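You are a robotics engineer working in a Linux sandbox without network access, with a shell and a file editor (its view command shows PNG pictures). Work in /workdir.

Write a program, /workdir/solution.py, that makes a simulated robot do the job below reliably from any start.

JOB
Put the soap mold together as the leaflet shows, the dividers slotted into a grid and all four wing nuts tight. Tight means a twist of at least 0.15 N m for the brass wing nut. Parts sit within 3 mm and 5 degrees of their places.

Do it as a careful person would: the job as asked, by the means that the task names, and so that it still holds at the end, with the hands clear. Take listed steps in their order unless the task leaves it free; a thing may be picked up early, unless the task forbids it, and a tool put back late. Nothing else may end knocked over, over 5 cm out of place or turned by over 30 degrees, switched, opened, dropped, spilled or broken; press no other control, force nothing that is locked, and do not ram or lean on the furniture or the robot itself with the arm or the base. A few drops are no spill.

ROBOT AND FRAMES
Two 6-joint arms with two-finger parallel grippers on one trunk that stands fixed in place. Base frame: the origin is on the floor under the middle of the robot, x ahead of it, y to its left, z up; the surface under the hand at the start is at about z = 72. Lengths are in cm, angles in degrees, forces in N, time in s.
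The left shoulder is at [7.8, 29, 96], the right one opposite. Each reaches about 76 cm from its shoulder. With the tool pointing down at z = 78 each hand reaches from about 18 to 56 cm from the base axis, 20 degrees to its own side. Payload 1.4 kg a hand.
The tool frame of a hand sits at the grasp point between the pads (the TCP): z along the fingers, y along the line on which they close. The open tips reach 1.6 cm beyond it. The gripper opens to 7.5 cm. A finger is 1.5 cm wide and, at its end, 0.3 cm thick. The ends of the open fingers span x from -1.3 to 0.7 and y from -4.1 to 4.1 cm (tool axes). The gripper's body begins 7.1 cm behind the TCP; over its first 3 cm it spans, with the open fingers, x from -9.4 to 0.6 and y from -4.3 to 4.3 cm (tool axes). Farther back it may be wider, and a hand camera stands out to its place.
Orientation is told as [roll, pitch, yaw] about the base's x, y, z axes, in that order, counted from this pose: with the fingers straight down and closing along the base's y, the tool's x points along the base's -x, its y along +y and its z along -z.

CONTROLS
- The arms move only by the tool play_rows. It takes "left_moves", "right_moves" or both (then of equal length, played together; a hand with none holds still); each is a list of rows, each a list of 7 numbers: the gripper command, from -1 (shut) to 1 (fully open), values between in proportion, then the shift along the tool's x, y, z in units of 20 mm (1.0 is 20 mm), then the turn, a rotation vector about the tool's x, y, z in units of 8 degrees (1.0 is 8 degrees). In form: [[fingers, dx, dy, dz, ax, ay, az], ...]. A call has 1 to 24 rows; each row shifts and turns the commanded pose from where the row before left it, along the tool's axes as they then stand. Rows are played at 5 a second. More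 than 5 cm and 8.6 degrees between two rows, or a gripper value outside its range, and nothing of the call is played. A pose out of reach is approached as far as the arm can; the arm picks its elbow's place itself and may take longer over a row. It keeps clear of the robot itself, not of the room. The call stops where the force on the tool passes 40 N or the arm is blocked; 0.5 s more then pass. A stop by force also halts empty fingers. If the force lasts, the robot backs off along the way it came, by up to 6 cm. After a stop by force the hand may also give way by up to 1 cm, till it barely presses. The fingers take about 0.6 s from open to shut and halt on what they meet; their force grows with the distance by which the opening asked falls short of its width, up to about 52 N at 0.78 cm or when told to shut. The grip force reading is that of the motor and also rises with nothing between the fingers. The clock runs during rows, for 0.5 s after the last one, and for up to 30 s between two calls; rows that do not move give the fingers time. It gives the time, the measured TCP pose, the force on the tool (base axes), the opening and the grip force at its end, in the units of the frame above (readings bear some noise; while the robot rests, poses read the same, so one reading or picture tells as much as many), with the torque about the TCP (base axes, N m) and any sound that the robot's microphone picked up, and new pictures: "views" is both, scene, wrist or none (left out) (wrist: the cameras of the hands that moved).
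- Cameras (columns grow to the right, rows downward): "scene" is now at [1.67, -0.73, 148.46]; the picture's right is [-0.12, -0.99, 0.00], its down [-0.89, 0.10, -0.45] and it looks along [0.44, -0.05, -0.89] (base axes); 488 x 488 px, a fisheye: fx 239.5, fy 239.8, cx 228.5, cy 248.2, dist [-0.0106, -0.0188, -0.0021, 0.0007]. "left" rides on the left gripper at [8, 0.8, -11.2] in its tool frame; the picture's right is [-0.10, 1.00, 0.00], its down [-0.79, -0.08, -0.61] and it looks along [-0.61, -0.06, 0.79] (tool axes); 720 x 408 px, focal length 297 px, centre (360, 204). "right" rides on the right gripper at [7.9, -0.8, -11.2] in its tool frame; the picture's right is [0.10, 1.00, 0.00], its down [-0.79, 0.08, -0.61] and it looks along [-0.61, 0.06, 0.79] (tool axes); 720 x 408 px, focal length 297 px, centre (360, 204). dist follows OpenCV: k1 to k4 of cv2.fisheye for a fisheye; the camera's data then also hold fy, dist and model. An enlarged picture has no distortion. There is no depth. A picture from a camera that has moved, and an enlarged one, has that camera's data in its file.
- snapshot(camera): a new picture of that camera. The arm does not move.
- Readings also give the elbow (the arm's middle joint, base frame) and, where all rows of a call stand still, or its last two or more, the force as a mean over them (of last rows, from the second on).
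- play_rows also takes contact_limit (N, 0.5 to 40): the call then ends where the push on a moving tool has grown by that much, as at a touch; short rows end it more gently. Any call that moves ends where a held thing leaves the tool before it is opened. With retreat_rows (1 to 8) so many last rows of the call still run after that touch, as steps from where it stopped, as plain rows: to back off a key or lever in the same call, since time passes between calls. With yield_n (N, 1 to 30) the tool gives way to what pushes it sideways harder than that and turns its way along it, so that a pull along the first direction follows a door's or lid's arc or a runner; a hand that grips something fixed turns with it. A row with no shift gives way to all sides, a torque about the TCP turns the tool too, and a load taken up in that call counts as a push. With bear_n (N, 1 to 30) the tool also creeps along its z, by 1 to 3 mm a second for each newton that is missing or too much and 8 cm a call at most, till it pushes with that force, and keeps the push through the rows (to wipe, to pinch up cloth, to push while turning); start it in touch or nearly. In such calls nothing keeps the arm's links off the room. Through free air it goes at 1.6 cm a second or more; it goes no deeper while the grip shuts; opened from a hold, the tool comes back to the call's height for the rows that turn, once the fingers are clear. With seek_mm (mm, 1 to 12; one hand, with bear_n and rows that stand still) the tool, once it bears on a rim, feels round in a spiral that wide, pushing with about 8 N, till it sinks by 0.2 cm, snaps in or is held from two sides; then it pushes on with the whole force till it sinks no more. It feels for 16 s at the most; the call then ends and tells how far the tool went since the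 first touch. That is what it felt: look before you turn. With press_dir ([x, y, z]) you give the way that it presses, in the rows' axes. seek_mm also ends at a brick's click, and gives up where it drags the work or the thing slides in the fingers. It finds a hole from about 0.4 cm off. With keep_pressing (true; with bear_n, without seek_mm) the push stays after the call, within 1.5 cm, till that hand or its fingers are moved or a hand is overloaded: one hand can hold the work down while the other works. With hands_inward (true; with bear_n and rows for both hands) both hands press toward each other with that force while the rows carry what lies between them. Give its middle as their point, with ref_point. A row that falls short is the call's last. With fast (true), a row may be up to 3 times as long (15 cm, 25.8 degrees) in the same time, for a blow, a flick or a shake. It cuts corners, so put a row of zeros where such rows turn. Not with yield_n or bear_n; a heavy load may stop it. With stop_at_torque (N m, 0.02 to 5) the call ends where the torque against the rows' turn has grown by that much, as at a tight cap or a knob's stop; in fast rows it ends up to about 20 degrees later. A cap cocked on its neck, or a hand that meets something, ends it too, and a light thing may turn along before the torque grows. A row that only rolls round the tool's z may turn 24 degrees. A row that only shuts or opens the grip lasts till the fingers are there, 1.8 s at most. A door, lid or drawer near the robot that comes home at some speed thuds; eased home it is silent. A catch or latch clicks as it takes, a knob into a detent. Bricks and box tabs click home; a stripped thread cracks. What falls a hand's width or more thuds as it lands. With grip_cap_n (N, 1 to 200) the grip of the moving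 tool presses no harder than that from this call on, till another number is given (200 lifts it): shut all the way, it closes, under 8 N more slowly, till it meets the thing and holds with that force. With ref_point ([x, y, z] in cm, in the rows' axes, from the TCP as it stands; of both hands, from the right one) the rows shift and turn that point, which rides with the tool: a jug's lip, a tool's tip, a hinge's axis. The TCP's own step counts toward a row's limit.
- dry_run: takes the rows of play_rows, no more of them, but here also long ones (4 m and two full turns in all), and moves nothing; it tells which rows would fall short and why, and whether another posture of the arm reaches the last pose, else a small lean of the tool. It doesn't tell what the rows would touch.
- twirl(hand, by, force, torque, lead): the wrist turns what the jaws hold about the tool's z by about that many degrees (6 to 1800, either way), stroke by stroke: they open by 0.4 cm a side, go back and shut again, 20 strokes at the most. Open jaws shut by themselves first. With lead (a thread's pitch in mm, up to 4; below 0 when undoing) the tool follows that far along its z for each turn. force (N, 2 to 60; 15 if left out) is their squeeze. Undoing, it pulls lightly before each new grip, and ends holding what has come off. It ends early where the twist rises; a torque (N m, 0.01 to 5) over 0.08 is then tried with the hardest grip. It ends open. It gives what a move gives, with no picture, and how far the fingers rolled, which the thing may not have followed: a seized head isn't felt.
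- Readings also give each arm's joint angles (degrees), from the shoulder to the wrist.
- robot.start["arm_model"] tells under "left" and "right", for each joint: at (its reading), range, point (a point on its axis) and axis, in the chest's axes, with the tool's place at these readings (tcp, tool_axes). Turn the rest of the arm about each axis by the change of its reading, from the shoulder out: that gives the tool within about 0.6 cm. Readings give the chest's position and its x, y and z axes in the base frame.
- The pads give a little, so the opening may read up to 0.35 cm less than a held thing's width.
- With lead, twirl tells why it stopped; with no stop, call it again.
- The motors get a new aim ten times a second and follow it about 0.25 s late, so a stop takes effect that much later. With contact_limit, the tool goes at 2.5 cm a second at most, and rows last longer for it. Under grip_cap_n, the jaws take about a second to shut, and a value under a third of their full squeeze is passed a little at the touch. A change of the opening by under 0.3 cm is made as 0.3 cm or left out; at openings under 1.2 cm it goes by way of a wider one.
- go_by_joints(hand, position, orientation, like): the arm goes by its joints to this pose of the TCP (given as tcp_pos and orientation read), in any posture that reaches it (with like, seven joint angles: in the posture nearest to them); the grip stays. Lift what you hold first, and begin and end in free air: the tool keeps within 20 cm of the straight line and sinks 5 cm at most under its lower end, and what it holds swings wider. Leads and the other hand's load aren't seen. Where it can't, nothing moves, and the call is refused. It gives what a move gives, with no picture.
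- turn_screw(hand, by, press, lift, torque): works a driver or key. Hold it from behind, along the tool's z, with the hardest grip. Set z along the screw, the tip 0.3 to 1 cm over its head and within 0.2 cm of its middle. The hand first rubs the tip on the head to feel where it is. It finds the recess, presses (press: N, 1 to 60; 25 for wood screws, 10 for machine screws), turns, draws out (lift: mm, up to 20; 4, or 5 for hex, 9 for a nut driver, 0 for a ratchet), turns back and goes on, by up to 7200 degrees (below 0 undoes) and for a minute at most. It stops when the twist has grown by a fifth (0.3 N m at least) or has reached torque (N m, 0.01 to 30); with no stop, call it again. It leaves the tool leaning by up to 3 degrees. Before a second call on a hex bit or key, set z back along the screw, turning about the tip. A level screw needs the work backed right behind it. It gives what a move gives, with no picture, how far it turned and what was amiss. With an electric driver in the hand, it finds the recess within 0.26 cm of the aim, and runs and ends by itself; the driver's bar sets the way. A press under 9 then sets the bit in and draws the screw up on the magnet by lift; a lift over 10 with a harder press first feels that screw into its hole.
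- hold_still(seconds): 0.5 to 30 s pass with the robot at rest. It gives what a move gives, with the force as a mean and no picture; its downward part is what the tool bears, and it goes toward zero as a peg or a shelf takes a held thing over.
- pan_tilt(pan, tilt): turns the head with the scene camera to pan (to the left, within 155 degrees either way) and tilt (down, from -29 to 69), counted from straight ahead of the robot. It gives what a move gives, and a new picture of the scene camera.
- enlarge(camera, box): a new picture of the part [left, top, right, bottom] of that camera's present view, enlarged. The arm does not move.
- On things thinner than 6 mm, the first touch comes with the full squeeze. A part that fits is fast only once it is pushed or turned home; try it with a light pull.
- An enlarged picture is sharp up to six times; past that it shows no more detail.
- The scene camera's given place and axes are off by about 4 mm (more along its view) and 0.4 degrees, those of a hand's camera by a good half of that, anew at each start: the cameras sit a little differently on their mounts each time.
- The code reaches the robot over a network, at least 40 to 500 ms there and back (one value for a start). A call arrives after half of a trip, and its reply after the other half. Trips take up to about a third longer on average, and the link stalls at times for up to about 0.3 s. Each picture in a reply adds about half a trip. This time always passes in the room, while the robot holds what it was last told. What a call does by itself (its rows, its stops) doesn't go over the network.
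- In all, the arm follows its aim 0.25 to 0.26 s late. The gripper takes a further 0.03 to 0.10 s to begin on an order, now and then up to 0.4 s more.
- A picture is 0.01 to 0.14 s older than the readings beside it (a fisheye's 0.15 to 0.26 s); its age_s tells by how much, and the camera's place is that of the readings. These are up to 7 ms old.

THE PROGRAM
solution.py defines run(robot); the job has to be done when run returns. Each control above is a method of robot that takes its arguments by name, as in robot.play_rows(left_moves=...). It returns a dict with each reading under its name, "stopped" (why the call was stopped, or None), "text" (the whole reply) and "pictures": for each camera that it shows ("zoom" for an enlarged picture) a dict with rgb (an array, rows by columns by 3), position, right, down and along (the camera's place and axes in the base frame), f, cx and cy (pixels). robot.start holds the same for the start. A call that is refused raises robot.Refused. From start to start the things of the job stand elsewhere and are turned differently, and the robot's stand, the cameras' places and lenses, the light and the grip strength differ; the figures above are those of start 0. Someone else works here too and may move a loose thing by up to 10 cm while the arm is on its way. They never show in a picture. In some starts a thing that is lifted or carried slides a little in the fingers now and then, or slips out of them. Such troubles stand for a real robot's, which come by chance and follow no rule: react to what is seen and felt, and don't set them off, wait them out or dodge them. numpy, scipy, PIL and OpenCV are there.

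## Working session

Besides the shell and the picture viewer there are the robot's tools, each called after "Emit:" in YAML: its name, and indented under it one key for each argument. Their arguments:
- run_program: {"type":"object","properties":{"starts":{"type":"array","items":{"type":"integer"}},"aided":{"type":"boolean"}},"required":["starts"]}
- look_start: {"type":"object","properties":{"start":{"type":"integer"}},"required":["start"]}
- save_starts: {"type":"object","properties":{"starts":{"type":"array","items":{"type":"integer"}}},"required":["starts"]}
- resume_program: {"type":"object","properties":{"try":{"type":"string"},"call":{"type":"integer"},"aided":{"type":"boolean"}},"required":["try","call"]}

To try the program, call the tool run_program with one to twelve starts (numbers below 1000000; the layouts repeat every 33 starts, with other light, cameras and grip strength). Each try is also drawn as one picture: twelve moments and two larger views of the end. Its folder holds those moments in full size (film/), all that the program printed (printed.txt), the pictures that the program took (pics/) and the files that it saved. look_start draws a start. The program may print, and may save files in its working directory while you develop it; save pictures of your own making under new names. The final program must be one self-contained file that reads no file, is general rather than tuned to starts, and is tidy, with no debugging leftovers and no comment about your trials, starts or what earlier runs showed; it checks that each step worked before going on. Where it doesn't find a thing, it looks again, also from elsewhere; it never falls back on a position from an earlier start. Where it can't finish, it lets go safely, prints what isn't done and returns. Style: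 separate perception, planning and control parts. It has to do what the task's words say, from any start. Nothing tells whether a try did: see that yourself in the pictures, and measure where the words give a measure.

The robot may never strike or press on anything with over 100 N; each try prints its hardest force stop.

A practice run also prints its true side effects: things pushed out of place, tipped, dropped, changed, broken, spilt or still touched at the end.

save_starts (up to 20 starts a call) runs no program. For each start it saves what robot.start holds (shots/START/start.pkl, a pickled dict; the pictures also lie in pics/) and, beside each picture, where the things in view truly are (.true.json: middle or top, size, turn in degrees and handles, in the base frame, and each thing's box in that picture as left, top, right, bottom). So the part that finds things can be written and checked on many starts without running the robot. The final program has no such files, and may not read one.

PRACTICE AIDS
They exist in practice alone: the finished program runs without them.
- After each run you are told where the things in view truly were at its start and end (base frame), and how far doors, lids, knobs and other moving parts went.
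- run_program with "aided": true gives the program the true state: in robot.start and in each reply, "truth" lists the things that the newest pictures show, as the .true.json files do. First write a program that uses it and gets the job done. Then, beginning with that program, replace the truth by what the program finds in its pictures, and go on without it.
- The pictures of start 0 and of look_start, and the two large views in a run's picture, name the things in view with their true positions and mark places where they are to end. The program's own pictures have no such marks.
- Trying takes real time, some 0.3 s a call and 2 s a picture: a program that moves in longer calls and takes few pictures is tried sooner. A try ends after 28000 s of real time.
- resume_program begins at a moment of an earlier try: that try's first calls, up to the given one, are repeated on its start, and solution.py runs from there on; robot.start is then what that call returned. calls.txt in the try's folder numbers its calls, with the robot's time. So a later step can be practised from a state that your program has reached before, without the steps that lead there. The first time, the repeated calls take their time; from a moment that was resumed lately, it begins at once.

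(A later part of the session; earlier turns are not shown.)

```bash
cd /workdir; cat dev/src/c_vision.py
```

```text
# ======================================================================================
# Perception: fitting the models' edges to pictures
# ======================================================================================

# A material's look on an upward face: log brightness, log(red / green), log(blue / green).
# The last number is the share of its colour that it keeps in deep shade.
LOOKS = np.array([
    [3.95, -0.28, 0.20, 0.0],   # TABLE
    [4.85, 0.30, -0.48, 0.6],   # PINE
    [4.35, 0.40, -0.50, 0.5],   # OAK
    [3.95, 0.28, -0.38, 0.2],   # RACK
    [3.70, 0.25, -0.12, 0.2],   # DARK
    [5.05, 0.05, -0.05, 0.0],   # SHEET
    [5.15, 0.08, -0.10, 0.0],   # WHITE
    [4.55, -0.36, -0.24, 0.4],  # GREEN
    [4.20, 0.38, -0.58, 0.3],   # BRASS
    [4.20, 0.10, -0.08, 0.0],   # STEEL
    [3.30, 0.30, -0.30, 0.0],   # HOLE
    [3.60, 0.00, 0.05, 0.0],    # FINGER
    [4.00, 0.00, 0.05, 0.0],    # ROBOT
    [4.30, 0.00, 0.00, 0.0],    # UNKNOWN
])
SIDE_SHADE = 0.35            # how much darker an upright face is
BRIGHTNESS_WEIGHT = 0.5


def colour_miss(looks, expected):
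    """How far measured colours are from all that a material can show in light and shade."""
    colour, seen = expected[..., 1:3], looks[..., 1:]
    share = (seen * colour).sum(-1) / ((colour ** 2).sum(-1) + 1e-6)
    return np.linalg.norm(seen - colour * np.clip(share, expected[..., 3], 1.6)[..., None], axis=-1)


def told_pose(picture):
    axes = np.column_stack([picture["right"], picture["down"], picture["along"]])
    return frame(picture["position"], Rotation.from_matrix(axes).as_matrix())


class View:
    """One picture with its camera. The pose's columns are the picture's right, down and along."""

    def __init__(self, picture, pose=None, blockers=(), veils=()):
        self.picture, self.rgb = picture, picture["rgb"].astype(np.float32)
        self.told = told_pose(picture)
        self.pose = self.told.copy() if pose is None else pose
        self.f, self.centre = picture["f"], np.array([picture["cx"], picture["cy"]]) - 0.5
        self.size = np.array(self.rgb.shape[1::-1])
        self._blockers = [(b.shape, inverse(self.pose) @ b.pose) for b in blockers]
        self._veils = [(b.shape, inverse(self.pose) @ b.pose) for b in veils]
        logs = np.log(cv2.GaussianBlur(self.rgb, (0, 0), 0.7) + 12)
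        self.looks = np.dstack([logs.mean(2), logs[..., 0] - logs[..., 1], logs[..., 2] - logs[..., 1]])

    @property
    def eye(self):
        return self.pose[:3, 3]

    @property
    def blockers(self):
        """The robot's own parts, which keep their place in the picture."""
        return [Body("robot", self.pose @ pose, shape) for shape, pose in self._blockers]

    @property
    def veils(self):
        """Parts of the robot that are only roughly known: what lies behind them may or may not show."""
        return [Body("robot", self.pose @ pose, shape) for shape, pose in self._veils]

    def project(self, points):
        """Pixels and depths of points."""
        local = (points - self.eye) @ self.pose[:3, :3]
        depth = local[..., 2]
        return self.centre + self.f * local[..., :2] / np.maximum(depth, 1e-3)[..., None], depth

    def rays(self, pixels):
        """Directions through pixels, scaled to a depth of one."""
        plane = (np.asarray(pixels, float) - self.centre) / self.f
        return np.concatenate([plane, np.ones_like(plane[..., :1])], -1) @ self.pose[:3, :3].T

    def on_level(self, pixels, z):
        rays = self.rays(pixels)
        return self.eye + rays * ((z - self.eye[2]) / rays[..., 2])[..., None]

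    def inside(self, pixels, margin=0):
        return ((pixels >= margin) & (pixels <= self.size - 1 - margin)).all(-1)

    def sample(self, image, pixels):
        grid = pixels.reshape(len(pixels), -1, 2).astype(np.float32)
        values = cv2.remap(image, grid, None, cv2.INTER_LINEAR, borderMode=cv2.BORDER_REPLICATE)
        return values.reshape(pixels.shape[:-1] + image.shape[2:])

    def covers(self, corners, pixels):
        """Which pixels lie within the picture of these corners' bounds."""
        spots, depth = self.project(corners)
        if depth.min() < 0.5:
            return np.full(len(pixels), depth.max() > 0.5)
        return ((pixels >= spots.min(0)) & (pixels <= spots.max(0))).all(1)

    def cast(self, pixels, bodies):
        """What each pixel should show: depth, number of the body (-1 for none), material, normal."""
        rays = self.rays(pixels)
        downward = rays[:, 2] < -0.05
        depth = np.where(downward, (TABLE_Z - self.eye[2]) / np.minimum(rays[:, 2], -0.05), 1e4)
        spot = self.eye + rays * depth[:, None]
        on_table = downward & (spot[:, 0] > 12) & (spot[:, 0] < 90) & (np.abs(spot[:, 1]) < 70)
        material = np.where(on_table, TABLE, UNKNOWN)
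        owner, normal = np.full(len(pixels), -1), np.tile(Z, (len(pixels), 1))
        for number, body in enumerate(bodies):
            near = np.nonzero(self.covers(apply(body.pose, body.shape.corners), pixels))[0]
            if not len(near):
                continue
            eye, local = apply(inverse(body.pose), self.eye), rays[near] @ body.pose[:3, :3]
            for solid in body.shape.solids:
                some = np.nonzero(self.covers(apply(body.pose, solid.corners), pixels[near]))[0]
                if not len(some):
                    continue
                rate = local[some] @ solid.planes[:, :3].T
                rate[np.abs(rate) < 1e-9] = 1e-9
                cross = -(solid.planes[:, :3] @ eye + solid.planes[:, 3]) / rate
                entries = np.where(rate < 0, cross, -np.inf)
                entry, leave = entries.max(1), np.where(rate > 0, cross, np.inf).min(1)
                hit = (entry < leave) & (entry > 0) & (entry < depth[near[some]] - 1e-6)
                index = near[some[hit]]
                depth[index], owner[index], material[index] = entry[hit], number, solid.material
                normal[index] = solid.planes[entries[hit].argmax(1), :3] @ body.pose[:3, :3].T
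        return depth, owner, material, normal


class Freedom:
    """A way in which bodies or views may be off together: spread holds one-sigma twists as columns."""

    def __init__(self, movers, pivot, spread):
        self.movers, self.pivot, self.spread = list(movers), np.array(pivot, float), spread
        self.state = np.zeros(spread.shape[1])

    def step(self, change):
        twist = self.spread @ change
        for mover in self.movers:
            mover.pose = twisted(mover.pose, twist, self.pivot)
        self.pivot = self.pivot + twist[:3]
        self.state = self.state + change


def spread_of(shift, degrees, axes=np.eye(3)):
    """One-sigma twists: shifts along the axes and turns about them; zeros are left out."""
    spread = np.zeros((6, 6))
    spread[:3, :3] = axes * np.broadcast_to(shift, 3)
    spread[3:, 3:] = axes * np.broadcast_to(degrees, 3) * DEG
    return spread[:, np.abs(spread).sum(0) > 0]


def sliding(bodies, shift, degrees):
    """The freedom of things that stand on the table."""
    return Freedom(bodies, np.mean([b.position for b in bodies], 0),
                   spread_of((shift, shift, 0), (0, 0, degrees)))


class Edges:
    """The model edges that one view should show, and how well each offset across them fits."""

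    def __init__(self, view, targets, scenery, gap):
        self.view = view
        bodies = list(targets) + [b for b in scenery if b not in targets] + view.blockers
        found = [self._facing(body, gap) for body in targets]
        self.owner = np.concatenate([np.full(len(f[0]), i) for i, f in enumerate(found)])
        self.points, self.pixels, self.across, self.depth = (np.concatenate(c) for c in zip(*found))
        count = len(self.owner)
        probes = np.concatenate([self.pixels + side * self.across for side in (-1.2, 1.2, -0.05, 0.05)])
        depth, owner, material, normal = (a.reshape(4, count, *a.shape[1:]) for a in view.cast(probes, bodies))
        hidden = depth[2:].min(0) < self.depth - 0.12
        same = (material[0] == material[1]) & ((normal[0] * normal[1]).sum(1) > 0.9) \
            & (np.abs(depth[0] - depth[1]) < 0.3 + 6 * self.depth / view.f)
        keep = ~hidden & ~same & (owner[:2] == self.owner).any(0) & (material[:2] != ROBOT).all(0)
        self.materials = material[:2]
        self.expected = LOOKS[material[:2]]
        self.expected[..., 0] -= SIDE_SHADE * (1 - np.clip(normal[:2, :, 2], 0, 1))
        self.materials, self.expected = self.materials[:, keep], self.expected[:, keep]
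        for name in ("owner", "points", "pixels", "across", "depth"):
            setattr(self, name, getattr(self, name)[keep])
        self.veiled = view.cast(self.pixels, view.veils)[1] >= 0

    def _facing(self, body, gap):
        """Points on a body's outline and on its creases that face the camera, about gap pixels apart."""
        shape, view = body.shape, self.view
        sight = apply(inverse(body.pose), view.eye) - shape.points
        front1, front2 = (sight * shape.normals1).sum(1) > 0, (sight * shape.normals2).sum(1) > 0
        keep = np.nonzero((front1 != front2) | (front1 & shape.crease))[0]
        points = apply(body.pose, shape.points[keep])
        pixels, depth = view.project(points)
        along = (view.project(points + 0.01 * shape.tangents[keep] @ body.pose[:3, :3].T)[0] - pixels) / 0.01
        apart = np.linalg.norm(along, axis=1) * shape.spacing[keep]
        good = (depth > 2) & view.inside(pixels, 4) & (shape.rank[keep] < apart / gap) & (apart > 0.3)
        return points[good], pixels[good], unit(along[good])[:, ::-1] * (1, -1), depth[good]

    def rates(self, targets, freedom):
        """Pixels by which each point moves across its edge for one sigma of a freedom."""
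        view = self.view
        sign = np.array([body in freedom.movers for body in targets], float)[self.owner] \
            - (view in freedom.movers)
        back = -(self.across * (self.pixels - view.centre)).sum(1) / view.f
        pull = np.column_stack([self.across, back]) @ view.pose[:3, :3].T * (view.f / self.depth)[:, None]
        return np.hstack([pull, np.cross(self.points - freedom.pivot, pull)]) @ freedom.spread * sign[:, None]

    def _profile(self, image, offsets):
        line = self.pixels[:, None] + self.across[:, None] * offsets[..., None]
        along = self.across[:, None, ::-1] * (1.2, -1.2)
        return sum(self.view.sample(image, line + k * along) for k in (-1, 0, 1)) / 3

    def scores(self, reach):
        """For whole-pixel offsets within reach: how much the picture there looks like this edge."""
        looks = self._profile(self.view.looks, np.arange(-reach - 2.0, reach + 3)[None])
        sides = np.stack([looks[:, :-4], looks[:, 4:]])
        weights = np.array([BRIGHTNESS_WEIGHT, 1, 1])
        step = (looks[:, 3:-1] + looks[:, 4:] - looks[:, :-4] - looks[:, 1:-3]) * weights / 2
        wanted = ((self.expected[1] - self.expected[0])[:, :3] * weights)[:, None]
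        size = np.linalg.norm(wanted, axis=2)
        known = self.materials != UNKNOWN
        signed = known.all(0)[:, None] & (self.materials[0] != self.materials[1])[:, None]
        self.contrast = np.maximum(np.where(signed, (step * wanted).sum(2) / np.maximum(size, 0.1),
                                            0.7 * np.linalg.norm(step, axis=2)), 0)
        strength = self.contrast ** 2 / (self.contrast ** 2 + (0.2 * np.clip(size, 0.25, 0.8)) ** 2)
        slack = 0.15 + 0.1 * size + 0.15 * np.isin(self.materials, (STEEL, WHITE, HOLE))[..., None]
        miss = (colour_miss(sides, self.expected[:, :, None]) / slack) ** 2
        return strength * np.exp(-0.5 * (miss * known[..., None]).sum(0))

    def sharpen(self, offsets):
        """Moves whole-pixel offsets onto the steepest change of colour."""
        steps = np.arange(-3, 3.01, 0.5)
        colours = self._profile(self.view.rgb, offsets[:, None] + steps)
        way = unit(colours[:, 9:11].mean(1) - colours[:, 2:4].mean(1))
        slope = np.maximum(np.einsum("nsc,nc->ns", colours[:, 2:] - colours[:, :-2], way), 0)
        slope = np.maximum(slope - 0.3 * slope[:, 3:8].max(1, keepdims=True), 0) + 1e-6
        centre = np.zeros(len(offsets))
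        for _ in range(3):
            weight = slope * np.exp(-0.5 * ((steps[1:-1] - centre[:, None]) / 1.3) ** 2)
            centre = (weight * steps[1:-1]).sum(1) / weight.sum(1)
        return offsets + centre


class Match:
    """The outcome of a fit: how well each body's edges are borne out, and what doubt is left."""

    def __init__(self, targets, seen, agreement, freedoms, covariance):
        self.targets, self.agreement = targets, agreement
        self.owner = np.concatenate([np.zeros(0, int)] + [edges.owner for edges in seen])
        self.veiled = np.concatenate([np.zeros(0, bool)] + [edges.veiled for edges in seen])
        self.freedoms, self.covariance = freedoms, covariance

    def _of(self, bodies):
        return np.isin(self.owner, [self.targets.index(b) for b in bodies or self.targets])

    def expected(self, *bodies):
        """How many edge points should show."""
        return float(np.where(self.veiled, self.agreement, 1)[self._of(bodies)].sum())

    def support(self, *bodies):
        return float(self.agreement[self._of(bodies)].sum())

    def quality(self, *bodies):
        return self.support(*bodies) / (self.expected(*bodies) + 3)

    def doubt(self, mover, point, against=None):
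        """The standard deviation of a mover's point along x, y and z, against another mover's."""
        rates = np.hstack([
            (f.spread[:3] + np.cross(f.spread[3:].T, point - f.pivot).T)
            * ((mover in f.movers) - (against in f.movers)) for f in self.freedoms])
        return np.sqrt(np.diag(rates @ self.covariance @ rates.T))


def search_freedoms(scores, rates, state, reach, random):
    """The step that puts most edge points on likely edges, by a narrowing random search."""
    if len(scores) > 500:
        some = random.choice(len(scores), 500, replace=False)
        scores, rates = scores[some], rates[some]
    rows = np.arange(len(scores)) * scores.shape[1]
    mean, root = -state, np.eye(len(state))
    for _ in range(9):
        blur = max(0.3 * np.median(np.linalg.norm(rates @ root, axis=1)), 0.8)
        field = ndimage.gaussian_filter1d(ndimage.maximum_filter1d(scores, 2 * int(blur / 2) + 1, axis=1),
                                          blur * 0.7, axis=1, mode="constant")
        field[:, [0, -1]] = field.mean(1, keepdims=True)
        steps = mean + random.standard_normal((700, len(state))) @ root.T
        offsets = np.clip(np.rint(steps @ rates.T + reach), 0, 2 * reach).astype(np.intp)
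        worth = field.ravel()[offsets + rows].mean(1) - 0.002 * ((steps + state) ** 2).sum(1)
        best = steps[np.argsort(-worth)[:35]]
        mean = best[:12].mean(0)
        root = np.linalg.cholesky(0.75 * (best - mean).T @ (best - mean) / 35 + 0.25 * root @ root.T
                                  + 1e-9 * np.eye(len(state)))
    return mean


def fit(views, targets, freedoms, scenery=(), searches=1, gap=6.0):
    """Moves bodies and views within their freedoms till the targets' edges lie on the pictures' edges."""
    random = np.random.default_rng(1)
    splits = np.cumsum([len(f.state) for f in freedoms])[:-1]
    match = Match(targets, [], np.zeros(0), freedoms, np.eye(sum(len(f.state) for f in freedoms)))
    for stage in range(searches + 2):
        seen = [e for e in (Edges(view, targets, scenery, gap) for view in views) if len(e.owner)]
        if not seen:
            break
        state = np.concatenate([f.state for f in freedoms])
        rates = np.vstack([np.hstack([e.rates(targets, f) for f in freedoms]) for e in seen])
        reach = 5
        if stage < searches:
            reach = int(np.clip(2.5 * np.percentile(np.linalg.norm(rates, axis=1), 80) + 3, 6, 70))
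        scores = np.vstack([e.scores(reach) for e in seen])
        step = search_freedoms(scores, rates, state, reach, random) if stage < searches else 0 * state
        contrast = np.vstack([e.contrast for e in seen])
        peaks = scores * (contrast >= ndimage.maximum_filter1d(contrast, 3, axis=1))
        bounds = np.cumsum([len(e.owner) for e in seen])[:-1]
        for width in (2.5, 1.5, 1.0) if stage <= searches else (1.2, 0.8):
            apart = np.arange(-reach, reach + 1) - (rates @ step)[:, None]
            pick = (peaks / (1 + (apart / width) ** 2)).argmax(1)
            worth = peaks[np.arange(len(pick)), pick]
            offsets = np.concatenate([e.sharpen(o) for e, o in zip(seen, np.split(pick - reach, bounds))])
            for _ in range(4):
                agreement = worth / (1 + ((offsets - rates @ step) / width) ** 2) ** 2
                information = rates.T @ (rates * agreement[:, None]) + np.eye(len(state))
                step = np.linalg.solve(information, rates.T @ (agreement * offsets) - state)
        for freedom, change in zip(freedoms, np.split(step, splits)):
            freedom.step(change)
        agreement = worth / (1 + ((offsets - rates @ step) / 1.3) ** 4)
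        match = Match(targets, seen, agreement, freedoms, np.linalg.inv(information))
    return match
```

```bash
cd /workdir; cat dev/src/c_vision2.py dev/src/d_arm.py
```

```text
# ======================================================================================
# Perception: finding things on the table
# ======================================================================================

def ramp(values, start, end):
    return np.clip((values - start) / (end - start), 0, 1)


def likeness(looks, material):
    """From 0 to 1, how much pixels look like a material."""
    light, red, blue = np.moveaxis(looks, -1, 0)
    warm, leafy = red - blue, -(red + blue) / 2
    if material == TABLE:
        return ramp(warm, -0.05, -0.2) * ramp(leafy, 0.2, 0.12)
    if material == GREEN:
        return ramp(leafy, 0.1, 0.2) * ramp(red, -0.02, -0.15)
    if material == DARK:
        return ramp(red, 0.0, 0.15) * ramp(light, 4.3, 4.0) * ramp(blue, -0.45, -0.3)
    if material in (WHITE, SHEET):
        return ramp(np.abs(warm - 0.1), 0.45, 0.3) * ramp(light, 4.1, 4.6) * ramp(leafy, 0.2, 0.1)
    if material == PINE:
        return ramp(warm, 0.3, 0.5) * ramp(light, 3.6, 4.2)
    return ramp(warm, 0.2, 0.5)


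def rest_pose(kind, rotation):
    """The pose of a thing turned so, on the table over the origin."""
    corners = np.vstack([solid.corners for solid in SHAPES[kind].solids]) @ rotation.T
    return frame((0, 0, TABLE_Z - corners[:, 2].min()), rotation)


def footprint(body):
    """The convex outline of a body seen from straight above."""
    return cv2.convexHull(apply(body.pose, body.shape.corners)[:, :2].astype(np.float32))[:, 0]


def overlap(a, b):
    """The area that two bodies' footprints share."""
    return cv2.intersectConvexConvex(footprint(a), footprint(b))[0]


class TableMap:
    """Views from one place, laid onto the table's plane."""

    CELL = 0.2
    ORIGIN, SIZE = np.array([8.0, -80.0]), np.array([480, 780])

    def __init__(self, views):
        self.views, self.eye = views, views[0].eye
        spots = self.ORIGIN + self.CELL * np.moveaxis(np.indices(self.SIZE), 0, -1)
        spots = np.dstack([spots, np.full(self.SIZE, TABLE_Z)])
        self.looks, best = np.zeros((*self.SIZE, 3), np.float32), np.zeros(self.SIZE)
        for view in views:
            pixels, depth = view.project(spots)
            inset = np.minimum(pixels, view.size - 1 - pixels).min(2) * (depth > 1)
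            better = inset > best
            self.looks[better], best[better] = view.sample(view.looks, pixels)[better], inset[better]
        self.unknown = best <= 0
        blue = cv2.morphologyEx((likeness(self.looks, TABLE) > 0.7).astype(np.uint8), cv2.MORPH_OPEN,
                                np.ones((9, 9), np.uint8))
        count, labels, stats, _ = cv2.connectedComponentsWithStats(blue)
        large = np.isin(labels, 1 + np.nonzero(stats[1:, 4] > 0.1 * stats[1:, 4].max(initial=0))[0])
        self.table = np.zeros(self.SIZE, np.uint8)
        if large.any():
            cv2.fillConvexPoly(self.table, cv2.convexHull(np.argwhere(large)[:, ::-1]), 1)

    def cells(self, points):
        """Where points appear in the map, as rows and columns."""
        drop = np.maximum(self.eye[2] - points[..., 2:], 1.0)
        spots = self.eye[:2] + (points[..., :2] - self.eye[:2]) * (self.eye[2] - TABLE_Z) / drop
        return (spots - self.ORIGIN) / self.CELL

    def covered(self, bodies):
        mask = np.zeros(self.SIZE, np.uint8)
        for body in bodies:
            for solid in body.shape.solids:
                cells = np.rint(self.cells(apply(body.pose, solid.corners))).astype(np.int32)
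                cv2.fillConvexPoly(mask, cv2.convexHull(cells[:, ::-1].copy()), 1)
        return cv2.dilate(mask, np.ones((3, 3), np.uint8)) > 0

    def _probes(self, pieces, centre):
        """Cells just inside and just outside the outlines of convex pieces, counted from a centre."""
        inside, outside = [], []
        for corners in pieces:
            outline = cv2.convexHull((self.cells(corners) - self.cells(centre)).astype(np.float32))[:, 0]
            for a, b in zip(outline, np.roll(outline, 1, 0)):
                count = int(min(length(b - a) / 6 + 0.7, 14 / len(pieces) + 2))
                spots = a + (b - a) * ((np.arange(count) + 0.5) / max(count, 1))[:, None]
                normal = unit(b - a)[::-1] * (1, -1)
                normal *= np.sign(normal @ (a - outline.mean(0)))
                inside.append(spots - 1.5 * normal)
                outside.append(spots + 2.5 * normal)
        return (np.rint(np.vstack(spots)).astype(int) for spots in (inside, outside))

    def candidates(self, pieces, material, known, yaws, count, spacing=0.4):
        """The likeliest shifts and turns, as poses, of convex pieces of one material."""
        field = likeness(self.looks, material)
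        hidden = self.covered(known) | self.unknown
        middle = np.vstack(pieces).mean(0)
        spots = self.ORIGIN + spacing * np.argwhere(np.ones((self.SIZE * self.CELL / spacing).astype(int)))
        spots = spots[self.table[tuple(((spots - self.ORIGIN) / self.CELL + 0.5).astype(int).T)] > 0]
        cells = np.rint(self.cells(np.column_stack([spots, np.full(len(spots), middle[2])]))).astype(int)
        cells = np.clip(cells, 0, self.SIZE - 1)
        near = cv2.dilate(field * ~hidden, np.ones((4 * len(pieces) ** 2 - 3,) * 2, np.uint8))
        keep = near[tuple(cells.T)] > 0.6
        spots, cells = spots[keep], cells[keep]
        field[hidden] = 0.3
        found = []
        blocks = np.floor(spots / (0.15 * (self.eye[2] - TABLE_Z)))
        for block in np.unique(blocks, axis=0):
            some = (blocks == block).all(1)
            centre = np.r_[spots[some].mean(0), middle[2]]
            for yaw in yaws:
                pose = flat(*centre, yaw) @ frame(-middle)
                inside, outside = (
                    field[tuple(np.moveaxis(np.clip(cells[some, None] + probes, 0, self.SIZE - 1), 2, 0))].mean(1)
                    for probes in self._probes([apply(pose, piece) for piece in pieces], centre))
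                worth = inside - 0.8 * outside
                found += [(worth[i], *spots[some][i], yaw) for i in np.argsort(-worth)[:2]]
        picked = []
        for worth, x, y, yaw in sorted(found, reverse=True):
            if worth > 0.2 and len(picked) < count and all(np.hypot(x - a, y - b) > 2.5 for a, b, _ in picked):
                picked.append((x, y, yaw))
        return [flat(x, y, middle[2], yaw) @ frame(-middle) for x, y, yaw in picked]

    def blobs(self, material, known, least, most):
        """The middles of unexplained patches of a material, with areas between least and most."""
        mask = (likeness(self.looks, material) > 0.5) & ~self.covered(known) & ~self.unknown
        mask = cv2.morphologyEx(mask.astype(np.uint8), cv2.MORPH_CLOSE, np.ones((3, 3), np.uint8))
        mask = cv2.morphologyEx(mask, cv2.MORPH_OPEN, np.ones((2, 2), np.uint8))
        _, _, stats, middles = cv2.connectedComponentsWithStats(mask)
        return [self.ORIGIN + self.CELL * middle[::-1] for stat, middle in zip(stats[1:], middles[1:])
                if least < stat[4] * self.CELL ** 2 < most and self.table[tuple(middle[::-1].astype(int))]]


def best_fit(views, groups, scenery, shift, degrees, gap=4.0):
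    """Fits alternative groups of bodies on the table; gives them with their qualities, best first."""
    rated = [(fit(views, group, [sliding(group, shift, degrees)], scenery, gap=gap).quality(), group)
             for group in groups]
    return sorted(rated, key=lambda pair: -pair[0])


def find_standing(table, kind, material, known, count, rest=np.eye(3)):
    """Up to count things of a kind that rest on the table, turned as given or about the upright."""
    home = rest_pose(kind, rest)
    pieces = [apply(home, SHAPES[kind].corners)]
    poses = table.candidates(pieces, material, known, np.arange(0, 180, 4) * DEG, count + 3)
    groups = [[Body(kind, pose @ home)] for pose in poses]
    found = []
    for quality, (body,) in best_fit(table.views, groups, known, 0.4, 2.5):
        if quality > LEAST_QUALITY and len(found) < count and all(overlap(body, b) < 1 for b in known + found):
            found.append(body)
    return found


def turned_round(body):
    return Body(body.kind, twisted(body.pose, np.r_[0, 0, 0, Z * np.pi], body.position))


def find_base(table):
    sheet = SHAPES["base"].solids[1].corners + Z * TABLE_Z
    poses = table.candidates([sheet], SHEET, [], np.arange(-90, 90, 4) * DEG, 3, spacing=0.6)
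    rated = best_fit(table.views, [[Body("base", pose @ frame(Z * TABLE_Z))] for pose in poses], [], 0.5, 2.5)
    return rated[0][1] if rated and rated[0][0] > LEAST_QUALITY else []


def find_leaflet(table, known):
    foot = np.array([(x, y, TABLE_Z + z) for x, z in ((0, 0), (2.5, 4.7)) for y in both(21.0)])
    poses = table.candidates([foot], SHEET, known, np.arange(-45, 45, 3) * DEG, 4, spacing=0.6)
    rated = best_fit(table.views, [[Body("leaflet", pose @ frame(Z * TABLE_Z))] for pose in poses], known, 1.0, 2)
    return rated[0][1] if rated and rated[0][0] > LEAST_QUALITY else []


def find_rack(table, colour, material, count, known):
    """A full rack, followed by its dividers."""
    homes = [frame((0, (i - (count - 1) / 2) * RACK_PITCH, TABLE_Z + RACK_FLOOR + DIVIDER_HEIGHT / 2))
             for i in range(count)]
    upper = SHAPES[colour + " divider"].corners.clip((-99, -99, -0.5), 99)
    poses = table.candidates([apply(home, upper) for home in homes], material, known,
                             np.arange(-90, 90, 4) * DEG, 3)
    groups = [[Body(colour + " rack", pose @ frame(Z * TABLE_Z))]
              + [Body(colour + " divider", pose @ home) for home in homes] for pose in poses]
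    rated = best_fit(table.views, groups, known, 0.4, 2.5)
    return rated[0][1] if rated and rated[0][0] > LEAST_QUALITY else []


NUT_LYING, NUT_NOSED = turn(X * 90 * DEG), turn(X * 121 * DEG)      # on its side, and tipped onto its wings


def lies(body):
    """Whether a body is a nut that does not stand on its foot."""
    return body.kind == "nut" and body.pose[2, 2] < 0.5


def level_pose(body):
    """A body's pose; for a nut on its side, with its wings rolled level."""
    if not lies(body) or body.pose[2, 2] < -0.3:
        return body.pose
    return frame(body.position, turn(Z * np.arctan2(body.pose[0, 2], -body.pose[1, 2])) @ NUT_LYING)


def resting_freedoms(group, shift, degrees):
    """How things on the table may be off; a nut on its side may also have rolled."""
    first = group[0]
    freedoms = [sliding(group, shift, degrees)]
    if lies(first) and first.pose[2, 2] > -0.3:
        freedoms.append(Freedom(group, first.position, spread_of(0, (0, 0, 12), first.pose[:3, :3])))
    return freedoms


def identify_nut(views, spot, scenery, shift):
    """The nut that fits best with its middle near a spot, lying or standing, and the fit's quality."""
    rated = []
    for rest, span in ((NUT_LYING, 360), (NUT_NOSED, 360), (np.eye(3), 180)):
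        for yaw in np.arange(0, span, 36) * DEG:
            pose = rest_pose("nut", turn(Z * yaw) @ rest)
            nut = Body("nut", shifted(pose, np.r_[spot - 0.85 * pose[:2, 2], 0]))
            rated.append((fit(views, [nut], resting_freedoms([nut], shift, 14), scenery, gap=2.0).quality(), nut))
    return max(rated, key=lambda pair: pair[0])


def find_nuts(table, known, count):
    rated = []
    for spot in table.blobs(BRASS, known, 0.8, 9):
        spot = spot + (table.eye[:2] - spot) * 0.75 / (table.eye[2] - TABLE_Z)
        rated.append(identify_nut(table.views, spot, known, 0.25))
    found = []
    for quality, nut in sorted(rated, key=lambda pair: -pair[0]):
        if quality > LEAST_QUALITY and len(found) < count and all(overlap(nut, b) < 2 for b in known + found):
            found.append(nut)
    return found


def face_grooves(views, wall, scenery):
    """Turns a wall round if its grooves show on the other side."""
    others = [b for b in scenery if b is not wall]
    wall.pose = best_fit(views, [[wall], [turned_round(wall)]], others, 0.05, 0.3, gap=2.0)[0][1][0].pose


LEAST_QUALITY = 0.25
ROUGH_KINDS = ("leaflet", "white rack", "green rack")     # their models are too rough to measure by


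def rigid_groups(things):
    """Each rack with the dividers in it, and every other thing alone."""
    racks = [body for body in things if body.kind.endswith("rack")]
    groups = [[rack] + [b for b in things if b.kind.endswith("divider") and overlap(rack, b) > 2]
              for rack in racks]
    return groups + [[body] for body in things if not any(body in group for group in groups)]


def survey(views):
    """All things of the kit that views from one place show on the table."""
    table = TableMap(views)
    things = find_base(table)
    things += find_leaflet(table, things)
    things += find_rack(table, "green", GREEN, 4, things)
    things += find_rack(table, "white", WHITE, 2, things)
    for kind, material in (("long wall", PINE), ("short wall", PINE), ("bar", DARK)):
        things += find_standing(table, kind, material, things, 2)
    things += find_nuts(table, things, 4)
    for wall in things:
        if wall.kind.endswith("wall"):
            face_grooves(views, wall, things)
    return things


# ======================================================================================
# The arm's kinematics
# ======================================================================================

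HANDS = {"left": 1, "right": -1}
SHOULDER = np.array([6.0, 30.0, 96.0])
SHOULDER_LINK, UPPER_ARM, FOREARM = X * 2.0, Z * 26.4, np.array([24.5, 0, 6.0])
WRIST_LINK, HAND_LINK = Z * -7.4, np.array([-4.4, 0, -16.63])
LINKS = (SHOULDER_LINK, UPPER_ARM, FOREARM, WRIST_LINK, 0 * Z, HAND_LINK)
JOINT_AXES = (Z, Y, Y, Y, X, Z)
JOINT_LOW = np.array([-140, -88, -88, -178, -88, -118]) * DEG
JOINT_HIGH = np.array([140, 118, 85, -2, 88, 118]) * DEG
STIFFNESS = np.array([8000, 8000, 8000, 2500, 1000, 1000])      # of the joints, in N cm per radian
TRUNK = (17.2, 45.0, 87.0)                                      # the hands must stay beyond one of these
WRIST_BAR = (14.5, 45.0, 86.0)                                  # a box that the wrists must keep away from
HAND_OUTLINE = np.array([(x, y * side, z) for side in both(1) for x, y, z in [
    (0, 4.1, 1.6), (0.2, 6.0, -3.5), (-9.9, 5.4, -4.7), (-8.8, 4.8, -10.3), (9.1, 1.3, -11.0), (9.6, 1.5, -13.0)]])


def joints_from_reading(degrees, side):
    """Joint angles as used here: the same senses for both arms, all zero with the tool down."""
    a = np.array(degrees, float)
    return np.array([-side * a[0], a[1], a[3] - 90, a[4] - 90, side * (a[5] - 90), side * a[6]]) * DEG


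def joints_as_reading(joints, side):
    q = joints / DEG
    return [-side * q[0], q[1], 0.0, q[2] + 90, q[3] + 90, side * q[4] + 90, side * q[5]]


class Chain:
    """An arm at some joint angles: each joint's place and axis, and the tool's pose."""

    def __init__(self, joints, side):
        place, rotation = SHOULDER * (1, side, 1), np.eye(3)
        self.places, self.axes = np.zeros((6, 3)), np.zeros((6, 3))
        for i, (angle, axis, link) in enumerate(zip(joints, JOINT_AXES, LINKS)):
            self.places[i], self.axes[i] = place, rotation @ axis
            rotation = rotation @ turn(axis * angle)
            place = place + rotation @ link
        self.tool = frame(place, rotation @ TOOL_DOWN)

    def give(self, direction):
        """How far the tool gives way along a direction, in cm for each newton."""
        return float(((direction @ self.rates()[:3]) ** 2 / STIFFNESS).sum())

    def rates(self, point=None):
        """The twist at a point (the TCP if none is given) for each joint's turn, as columns."""
        point = self.tool[:3, 3] if point is None else point
        return np.hstack([np.cross(self.axes, point - self.places), self.axes]).T


def solve_joints(tools, side):
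    """The elbow-up joint angles for one tool pose or many; NaN where the arm is too short."""
    rotation = tools[..., :3, :3] @ TOOL_DOWN
    wrist = tools[..., :3, 3] - rotation @ HAND_LINK - SHOULDER * (1, side, 1)
    heading = np.arctan2(wrist[..., 1], wrist[..., 0])
    c, s = np.cos(heading)[..., None], np.sin(heading)[..., None]
    ahead = c * rotation[..., 0, :] + s * rotation[..., 1, :]
    aside = c * rotation[..., 1, :] - s * rotation[..., 0, :]
    pitch = np.arctan2(ahead[..., 2], rotation[..., 2, 2])
    out = np.hypot(wrist[..., 0], wrist[..., 1]) - WRIST_LINK[2] * np.sin(pitch) - SHOULDER_LINK[0]
    up = wrist[..., 2] - WRIST_LINK[2] * np.cos(pitch)
    upper, fore, span = UPPER_ARM[2], length(FOREARM), np.hypot(out, up)
    with np.errstate(invalid="ignore"):
        shoulder = np.arctan2(out, up) - np.arccos((upper ** 2 + span ** 2 - fore ** 2) / (2 * upper * span))
        elbow = np.arccos((span ** 2 - upper ** 2 - fore ** 2) / (2 * upper * fore)) \
            - np.arctan2(FOREARM[0], FOREARM[2])
    return np.stack([heading, shoulder, elbow, pitch - shoulder - elbow,
                     -np.arcsin(np.clip(aside[..., 2], -1, 1)), np.arctan2(aside[..., 0], aside[..., 1])], -1)


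def read_tools(joints, side):
    """The tool's poses as the robot reads them, for many sets of joint angles."""
    poses = np.tile(frame(SHOULDER * (1, side, 1)), (len(joints), 1, 1))
    for angles, axis, link in zip(joints.T, JOINT_AXES, LINKS):
        poses[:, :3, :3] = poses[:, :3, :3] @ Rotation.from_rotvec(np.outer(angles, axis)).as_matrix()
        poses[:, :3, 3] += poses[:, :3, :3] @ link
    return poses @ frame(rotation=TOOL_DOWN)


def body_margin(joints, side):
    """How far the hand stays from where the robot keeps it off its trunk and off its own shoulder."""
    tools = read_tools(joints, side)
    x, y, z = np.moveaxis(carried(tools, HAND_OUTLINE), 2, 0)
    trunk = np.max([x - TRUNK[0], np.abs(y) - TRUNK[1], z - TRUNK[2]], 0)
    shoulder = np.hypot(x - SHOULDER[0], y - side * SHOULDER[1]) - 7.5
    roll = carried(tools, np.array([HAND_LINK * (1, 0, 1)]))[:, 0]
    heading, pitch = joints[:, 0], joints[:, 1:4].sum(1)
    up = np.column_stack([np.cos(heading) * np.sin(pitch), np.sin(heading) * np.sin(pitch), np.cos(pitch)])
    wrist = [np.linalg.norm(np.clip(np.abs(place) - WRIST_BAR, 0, None), axis=1) - radius
             for place, radius in ((roll, 6.0), (roll - WRIST_LINK[2] * up, 7.0))]
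    return np.min([trunk.min(1), shoulder.min(1), *wrist], 0)


def joint_margin(joints):
    """How far the joints are from their nearest limit; negative if out of reach."""
    margins = np.minimum(joints - JOINT_LOW, JOINT_HIGH - joints)
    margins[..., 2] = np.minimum(margins[..., 2], joints[..., 2] + 62 * DEG)
    return np.nan_to_num(margins, nan=-1.0).min(-1)


def read_joints(reply, hand):
    """The joint angles that agree best with all of a reply's rounded readings."""
    side = HANDS[hand]
    coarse = joints_from_reading(reply[hand + "_joint angles"], side)
    chain = Chain(coarse, side)
    tool = frame(reply[hand + "_tcp_pos"], tool_rotation(reply[hand + "_orientation"]))
    weights = np.r_[[1 / 0.012] * 3, [1 / (0.1 * DEG)] * 3]
    rates = np.vstack([chain.rates() * weights[:, None], np.eye(6) / (0.1 * DEG),
                       chain.rates(chain.places[2])[:3] * (np.arange(6) < 2) / 0.012])
    misses = np.r_[twist_between(chain.tool, tool) * weights, np.zeros(6),
                   (reply[hand + "_elbow"] - chain.places[2]) / 0.012]
    return coarse + np.linalg.lstsq(rates, misses, rcond=None)[0]


class ArmModel:
    """Where the tool truly is at given joint angles.

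    The errors are the joints' offsets, a twist of the shoulder and a twist of the hand.
    """

    SPREAD = np.r_[np.array([1, 1.2, 1.5, 3, 3, 4]) * DEG, [1.5] * 3, [0.8 * DEG] * 3, [0.4] * 3, [0.4 * DEG] * 3]
    NOISE = np.r_[[0.08] * 3, [0.2 * DEG] * 3]

    def __init__(self, side, errors=np.zeros(18)):
        self.side, self.offsets = side, errors[:6]
        self.shoulder = twisted(np.eye(4), errors[6:12], SHOULDER * (1, side, 1))
        self.hand = twisted(np.eye(4), errors[12:], np.zeros(3))

    def tool(self, joints):
        return self.shoulder @ Chain(joints + self.offsets, self.side).tool @ self.hand

    def joints_for(self, tools):
        return solve_joints(inverse(self.shoulder) @ tools @ inverse(self.hand), self.side) - self.offsets

    @classmethod
    def learnt(cls, side, sightings):
        """The model that fits pairs of joint angles and true tool poses."""
        def misses(sigmas):
            model = cls(side, sigmas * cls.SPREAD)
            raw = np.concatenate([twist_between(model.tool(q), tool) / cls.NOISE for q, tool in sightings])
            return np.r_[3 * np.sign(raw) * np.sqrt(2 * np.hypot(1, raw / 3) - 2), sigmas]
        return cls(side, least_squares(misses, np.zeros(18), diff_step=1e-4).x * cls.SPREAD)
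```

```bash
cd /workdir; sed -n 1,300p dev/src/e_plan.py
```

```text
# ======================================================================================
# Planning: room for the gripper, grasps, ways through the air and the order of moves
# ======================================================================================

FULL_OPENING = 7.5
GRIP_POINT = np.array([-0.25, 0.0, 0.6])                    # the middle of a pad, in tool axes
PAD = np.array([(0.7, 0, 1.55), (-0.52, 0, 1.55), (-2.52, 0, -1.14), (0.7, 0, -1.14)])

Handling = collections.namedtuple("Handling", "thickness depth places lever levels")

# How each part is held: its thickness, how deep the fingertips go, the places along it, the distance from its
# middle up to which it is steady enough to be fitted, and the heights over its seat at which it meets the mold.
HANDLING = {
    "long wall": Handling(2.2, 2.6, (0, 2, 4, 6.5, 9), 4.5, (7.25,)),
    "short wall": Handling(1.4, 2.6, (0, 1.5, 3, 4.5, 6.2), 3.5, (5.0,)),
    "white divider": Handling(0.4, 2.0, (0, 4.2, 8.5), 5.0, (5.0,)),
    "green divider": Handling(0.4, 2.0, (0, 0.5, 4.7), 5.5, (4.9, 2.2)),
    "bar": Handling(2.0, 0.92, (0, 2, 4, 6.5, 8.5), 4.5, (2.25,)),
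    "nut": Handling(HUB, 0.0, (0,), 1.0, (1.05,)),
}
PINCH = 0.45                   # how deep the fingertips go on the hub of a nut that lies
NUT_TOPPLE = 33 * DEG          # a nut that is set down leaning this much falls onto its foot


def seats_of(kind):
    """For each seat of a kind of part, the poses in the base's axes that fill it."""
    floor = PLATE[2]
    either = lambda x, y, z, yaw: [flat(x, y, z, yaw), flat(x, y, z, yaw + np.pi)]
    if kind == "long wall":
        return [[flat(s * (STUD_X - HOLE_SIDE), 0, floor + WALL_HEIGHT / 2, -s * np.pi / 2)] for s in both(1)]
    if kind == "short wall":
        return [[flat(0, s * STUD_Y, floor + WALL_HEIGHT / 2, (1 - s) * np.pi / 2)] for s in both(1)]
    if kind == "white divider":
        return [either(x, 0, floor + DIVIDER_HEIGHT / 2, np.pi / 2) for x in WHITE_PLACES]
    if kind == "green divider":
        return [either(0, y, floor + DIVIDER_HEIGHT / 2, 0) for y in GREEN_PLACES]
    if kind == "bar":
        return [either(0, y, floor + WALL_HEIGHT + BAR_HEIGHT / 2, 0) for y in both(STUD_Y)]
    return [[flat(x, y, floor + WALL_HEIGHT + BAR_HEIGHT, yaw * DEG) for yaw in range(0, 360, 10)]
            for x, y in itertools.product(both(STUD_X), both(STUD_Y))]


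# ---- room ----

def hand_points():
    """Points on gripper, camera and wrist: place, side of the finger, room wanted from things and from the table."""
    rows = []
    heights, backs, thicks = np.array(FINGER_SECTIONS)[::-1].T
    for z, side in itertools.product(np.linspace(1.55, -6.3, 10), both(1)):
        back, thick, up = np.interp(z, heights, backs), np.interp(z, heights, thicks), 1.55 - z
        rows += [(x, side * y, z, side, 0.15 + 0.06 * up, 0.07 * up - 0.1)
                 for x in np.linspace(back, 0.7, int((0.7 - back) / 1.2) + 2) for y in (0, thick)]
    rows += [(x, y, -7.1, 0, 0.7, 0.6) for x in np.linspace(-9.4, 0.7, 8) for y in np.linspace(-4.3, 4.3, 6)]
    rows += [(x, y, -10.1, 0, 0.9, 0.6) for x in np.linspace(-9.4, 0.7, 5) for y in both(4.3)]
    rows += [(x, y, z, 0, 0.7, 0.5) for x in (6.3, 8, 9.6) for y in (-2.2, 0, 2.2) for z in (-13.5, -11.7, -9.9)]
    rows += [(x, 0, -11.5, 0, 1.5, 0.6) for x in (2, 4)]
    rows += [(-4.4 + 3.3 * np.cos(a), 3.3 * np.sin(a), z, 0, 1.7, 0.6)
             for a in np.arange(6) * np.pi / 3 for z in (-13, -17, -21, -25)]
    rows = np.array(rows)
    return rows[:, :3], rows[:, 3], rows[:, 4], rows[:, 5]


def box_points(shape, spacing):
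    """Points spread over the faces of a shape's bounds."""
    ticks = [np.linspace(a, b, int((b - a) / spacing) + 2) for a, b in zip(shape.low, shape.high)]
    points = np.array(list(itertools.product(*ticks)))
    return points[(np.isclose(points, shape.low) | np.isclose(points, shape.high)).any(1)]


def moved(poses, shift):
    poses = np.array(poses, float)
    poses[..., :3, 3] += shift
    return poses


class Terrain:
    """The heights of the things on the table, grown sideways by several margins."""

    CELL = 0.25
    ORIGIN, SIZE = np.array([5.0, -80.0]), np.array([400, 640])
    MARGINS = np.array([0.0, 0.25, 0.5, 1.0, 1.75, 3.0], np.float32)
    HAND, SIDES, WANTED, OVER_TABLE = hand_points()

    def __init__(self, bodies):
        heights = np.zeros(self.SIZE, np.float32)
        for body in bodies:
            for solid in body.shape.solids:
                self._raise(heights, body.pose, solid)
        disks = [cv2.getStructuringElement(cv2.MORPH_ELLIPSE, (2 * int(m / self.CELL) + 1,) * 2)
                 for m in self.MARGINS]
        self.grown = np.stack([cv2.dilate(heights, disk) for disk in disks], -1).reshape(-1, len(disks))

    def _raise(self, heights, pose, solid):
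        corners = apply(pose, solid.corners)
        mask = np.zeros(self.SIZE, np.uint8)
        outline = np.rint((corners[:, :2] - self.ORIGIN) / self.CELL).astype(np.int32)
        cv2.fillConvexPoly(mask, cv2.convexHull(outline[:, ::-1].copy()), 1)
        low = outline.min(0).clip(0)
        cells = np.argwhere(mask[low[0]:outline[:, 0].max() + 1, low[1]:outline[:, 1].max() + 1]) + low
        planes = solid.planes @ inverse(pose)
        planes = planes[planes[:, 2] > 0.2]
        tops = -((self.ORIGIN + self.CELL * cells) @ planes[:, :2].T + planes[:, 3]) / planes[:, 2]
        tops = np.minimum(tops.min(1), corners[:, 2].max())
        heights[tuple(cells.T)] = np.maximum(heights[tuple(cells.T)], tops)

    def clearance(self, points):
        """About how far points are from the nearest thing, up to the widest margin."""
        cells = np.clip(((points[..., :2] - self.ORIGIN) / self.CELL + 0.5).astype(np.intp), 0, self.SIZE - 1)
        above = points[..., 2:].astype(np.float32) - self.grown[cells[..., 0] * self.SIZE[1] + cells[..., 1]]
        return np.minimum(above, self.MARGINS).max(-1)

    def room(self, tools, opening):
        """The room to spare round the hand at many tool poses; negative where it would hit something."""
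        local = self.HAND + np.outer(self.SIDES * opening / 2, Y)
        rooms = []
        for first in range(0, len(tools), 500):
            points = carried(tools[first:first + 500], local)
            free = points[..., 2] > TABLE_Z + self.OVER_TABLE
            rooms.append(np.where(free, self.clearance(points) - self.WANTED, -1.0).min(1))
        return np.concatenate(rooms) if rooms else np.zeros(0)


def shortage(have, plenty):
    """A cost that is nil where there is plenty, one where there is just enough and infinite below that."""
    return np.where(have >= 0, np.clip(1 - have / plenty, 0, 1) ** 2, np.inf)


def reach_cost(arm, tools, rises=(0,)):
    """How awkward it is for an arm to hold tool poses and to go straight up from them."""
    joints = np.array([arm.model.joints_for(moved(tools, Z * rise)) for rise in rises])
    cost = shortage(joint_margin(joints).min(0) - 2 * DEG, 14 * DEG)
    near = np.isfinite(cost) & (tools[..., 0, 3] < 46)
    if near.any():
        cost[near] += shortage(np.min([body_margin(level[near], arm.side) for level in joints], 0) - 0.5, 2.0)
    return cost


def pose_cost(arm, terrain, tools, opening, rises):
    """The reach's cost together with that of too little room."""
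    cost = reach_cost(arm, tools, rises)
    possible = np.isfinite(cost)
    cost[possible] += shortage(terrain.room(tools[possible], opening), 1.0)
    return cost


# ---- grasps: tool poses in a part's axes ----

def panel_grasps(kind):
    """Grasps on the faces of a part that stands on edge."""
    handling, grasps = HANDLING[kind], []
    places = sorted({side * place for place in handling.places for side in both(1)})
    tilts = sorted({side * tilt for tilt in (0, 10, 20, 30, 38, 45, 52) for side in both(1)})
    for place, tilt, flip in itertools.product(places, np.array(tilts) * DEG, both(1)):
        axes = tool_axes((np.sin(tilt), 0, -np.cos(tilt)), flip * Y)
        height = SHAPES[kind].high[2] - handling.depth - (PAD @ axes.T)[:, 2].min()
        grasps.append(frame((place - (axes @ GRIP_POINT)[0], 0, height), axes))
    return np.array(grasps)


def pad_point(axes, up, rise):
    """The middle of a pad at some rise over its lowest corner, from the TCP, for tool axes and an up direction."""
    pad = PAD @ axes.T
    over = pad @ up - (pad @ up).min() - rise
    return np.mean([a + (b - a) * u / (u - v) for a, b, u, v in zip(pad, np.roll(pad, 1, 0), over, np.roll(over, 1))
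                    if u * v < 0], 0)


def nut_grasps():
    """Grasps across the hub of a nut that stands, and on the hub's ends for one that lies with its y axis up."""
    grasps = []
    for tilt, flip in itertools.product(np.array([0, 15, -15, 30, -30]) * DEG, both(1)):
        axes = tool_axes((np.sin(tilt), 0, -np.cos(tilt)), flip * Y)
        grasps.append(frame(Z * 0.6 - pad_point(axes, Z, 0.3), axes))
    for tilt, flip in itertools.product(np.array([0, 15, -15, 28, -28, 38, -38, 47, -47]) * DEG, both(1)):
        axes = tool_axes((np.sin(tilt), -np.cos(tilt), 0), flip * Z)
        depth = PINCH + 0.25 * abs(tilt)
        grasps.append(frame((0, HUB / 2 - depth / 3, HUB_HEIGHT / 2) - pad_point(axes, Y, depth * 2 / 3), axes))
    return np.array(grasps)


def pinches(kind, grasp):
    """Whether a grasp holds a nut by the ends of its hub."""
    return kind == "nut" and abs(grasp[2, 1]) > 0.7


def grip_width(kind, grasp):
    return HUB_HEIGHT if pinches(kind, grasp) else HANDLING[kind].thickness


GRASPS = {kind: nut_grasps() if kind == "nut" else panel_grasps(kind) for kind in HANDLING}


def grasp_cost(kind, grasps, fitting):
    """How unsteady grasps are, for carrying a part or for fitting it."""
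    tilt = np.arccos(np.clip(-grasps[..., 2, 2], -1, 1))
    if kind == "nut":
        slant = np.arcsin(np.abs(grasps[..., 0, 2]))
        return np.where((tilt < 9 * DEG) | (not fitting), 0.6 * (slant / (45 * DEG)) ** 2, np.inf)
    lever = np.abs(carried(grasps, GRIP_POINT[None])[..., 0, 0]) / HANDLING[kind].lever
    if fitting:
        return np.where((lever < 1.1) & (tilt < 40 * DEG), 0.6 * lever ** 2 + 0.6 * (tilt / (35 * DEG)) ** 2, np.inf)
    return 0.15 * lever ** 2 + 0.3 * (tilt / (45 * DEG)) ** 2


def resting_tools(kind, rests, grasps):
    """The tool poses for setting a part down at each rest with each grasp."""
    tools = rests[:, None] @ grasps
    if kind == "nut":
        leans = NUT_TOPPLE * (np.abs(grasps[:, 2, 1]) > 0.7)
        topple = np.array([frame(Z * HUB / 2 * np.sin(lean), turn(unit(np.cross(Z, grasp[:3, 2])) * lean))
                           for lean, grasp in zip(leans, grasps)])
        standing = rests[:, 2, 2] > 0.9
        tools[standing] = rests[standing, None] @ topple @ grasps
    return tools


def jaws_round(body, tool):
    """Where a body reaches from and to across the jaws, within what the fingers sweep on their way in."""
    if body.kind == "nut":
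        points = np.vstack([solid.corners for solid in body.shape.solids])
    else:
        points = box_points(body.shape, 0.35)
    x, y, z = apply(inverse(tool) @ body.pose, points).T
    swept = (z < 1.9) & (x < 1.1) & (x > np.interp(z, *np.array(FINGER_SECTIONS)[::-1].T[:2]) - 0.4)
    if body.kind == "nut":
        swept[:] = True
    if not swept.any() or z[swept].min() < -5.5:
        return -np.inf, np.inf
    return y[swept].min(), y[swept].max()


class Pick:
    """One way to take a body. A skewed pick comes in askew, so that the jaws turn the body as they shut."""

    BACK = 3.5

    def __init__(self, arm, body, grasp, skew):
        self.arm, self.body, self.grasp, self.skew, self.opening = arm, body, grasp, skew, None

    @property
    def skewed(self):
        return length(self.skew) > 12 * DEG

    @property
    def tool(self):
        tool = level_pose(self.body) @ self.grasp
        tool = twisted(tool, np.r_[0, 0, 0, self.skew], apply(tool, GRIP_POINT))
        if self.skew.any():
            span = np.clip(jaws_round(self.body, tool), -9, 9)
            tool = tool @ frame(Y * span.mean())
        return tool

    def before(self, tool):
        """The pose from which the hand comes in."""
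        return shifted(tool, self.BACK * unit(Z * 0.5 - tool[:3, 2]))

    def cost(self, terrain):
        """The cost of too little room, with the opening that keeps it lowest."""
        tool = self.tool
        width = np.ptp(jaws_round(self.body, tool)) if self.skew.any() else grip_width(self.body.kind, self.grasp)
        way = np.array([blend(tool, self.before(tool), share) for share in (0, 0.3, 0.6, 1)])
        options = [(float(shortage(terrain.room(way, width + 2 * play).min(), 1.0)) + (1.0 - play), width + 2 * play)
                   for play in (1.0, 0.7, 0.45) if width + 2 * play <= FULL_OPENING]
        cost, self.opening = min(options, default=(np.inf, None))
        if self.skewed and np.isfinite(cost):
            turning = [twisted(self.body.pose, np.r_[0, 0, 0, self.skew * share], apply(tool, GRIP_POINT))
                       for share in (0.3, 0.6, 1)]
            swept = carried(np.array(turning), box_points(self.body.shape, 0.8))
            cost += 4 * np.clip(0.5 - terrain.clearance(swept).min(), 0, 1)
        return cost + float(reach_cost(self.arm, way).max())


def skews_for(body):
    """Turns by which a pick may be askew, with their costs."""
    yaws = (0, 15, 30, 45, 60, 75, 90) if body.kind == "nut" else (0, 10, 20, 30, 40, 48)
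    rolls = {"short wall": (0, 10, 20, 30, 40, 48), "long wall": (0, 10), "bar": (0, 10)}.get(body.kind, (0,))
    if body.kind.endswith("divider"):
        yaws = (0,)
    signed = lambda values: sorted({side * value for value in values for side in both(1)})
    pairs = [(yaw, roll) for yaw in signed(yaws) for roll in signed(rolls)
             if roll == 0 or np.hypot(yaw, roll) < 55]
    skews = np.array([turn_of(turn(Z * yaw * DEG) @ turn(body.pose[:3, 0] * roll * DEG)) for yaw, roll in pairs])
    return skews, np.array([3.0 * any(pair) + (pair[0] / 30) ** 2 + (pair[1] / 25) ** 2 for pair in pairs])


class Route:
    """The cheapest moves that bring a body to one of its goals, if need be by setting it down and taking it anew."""

    SET_DOWN = 1.5
    SPARE = 1.4          # how much wider than the part the fingers are when they let go
    AREA = ((24, 60), (-46, 46))

    def __init__(self, arms, body, goals, terrain, later=None, keep_free=()):
        """The goals are poses for each arm. If the terrain will change, later is how it will be."""
        self.arms, self.body, self.kind, self.goals = arms, body, body.kind, goals
        self.terrain, self.later, self.keep_free = terrain, later or terrain, keep_free
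        self.grasps = GRASPS[self.kind]
        self.opening = HANDLING[self.kind].thickness + self.SPARE
        self.finish = np.array([self._fitting(arm, self.grasps).min(0, initial=np.inf) for arm in arms])
        self.rests = None
```

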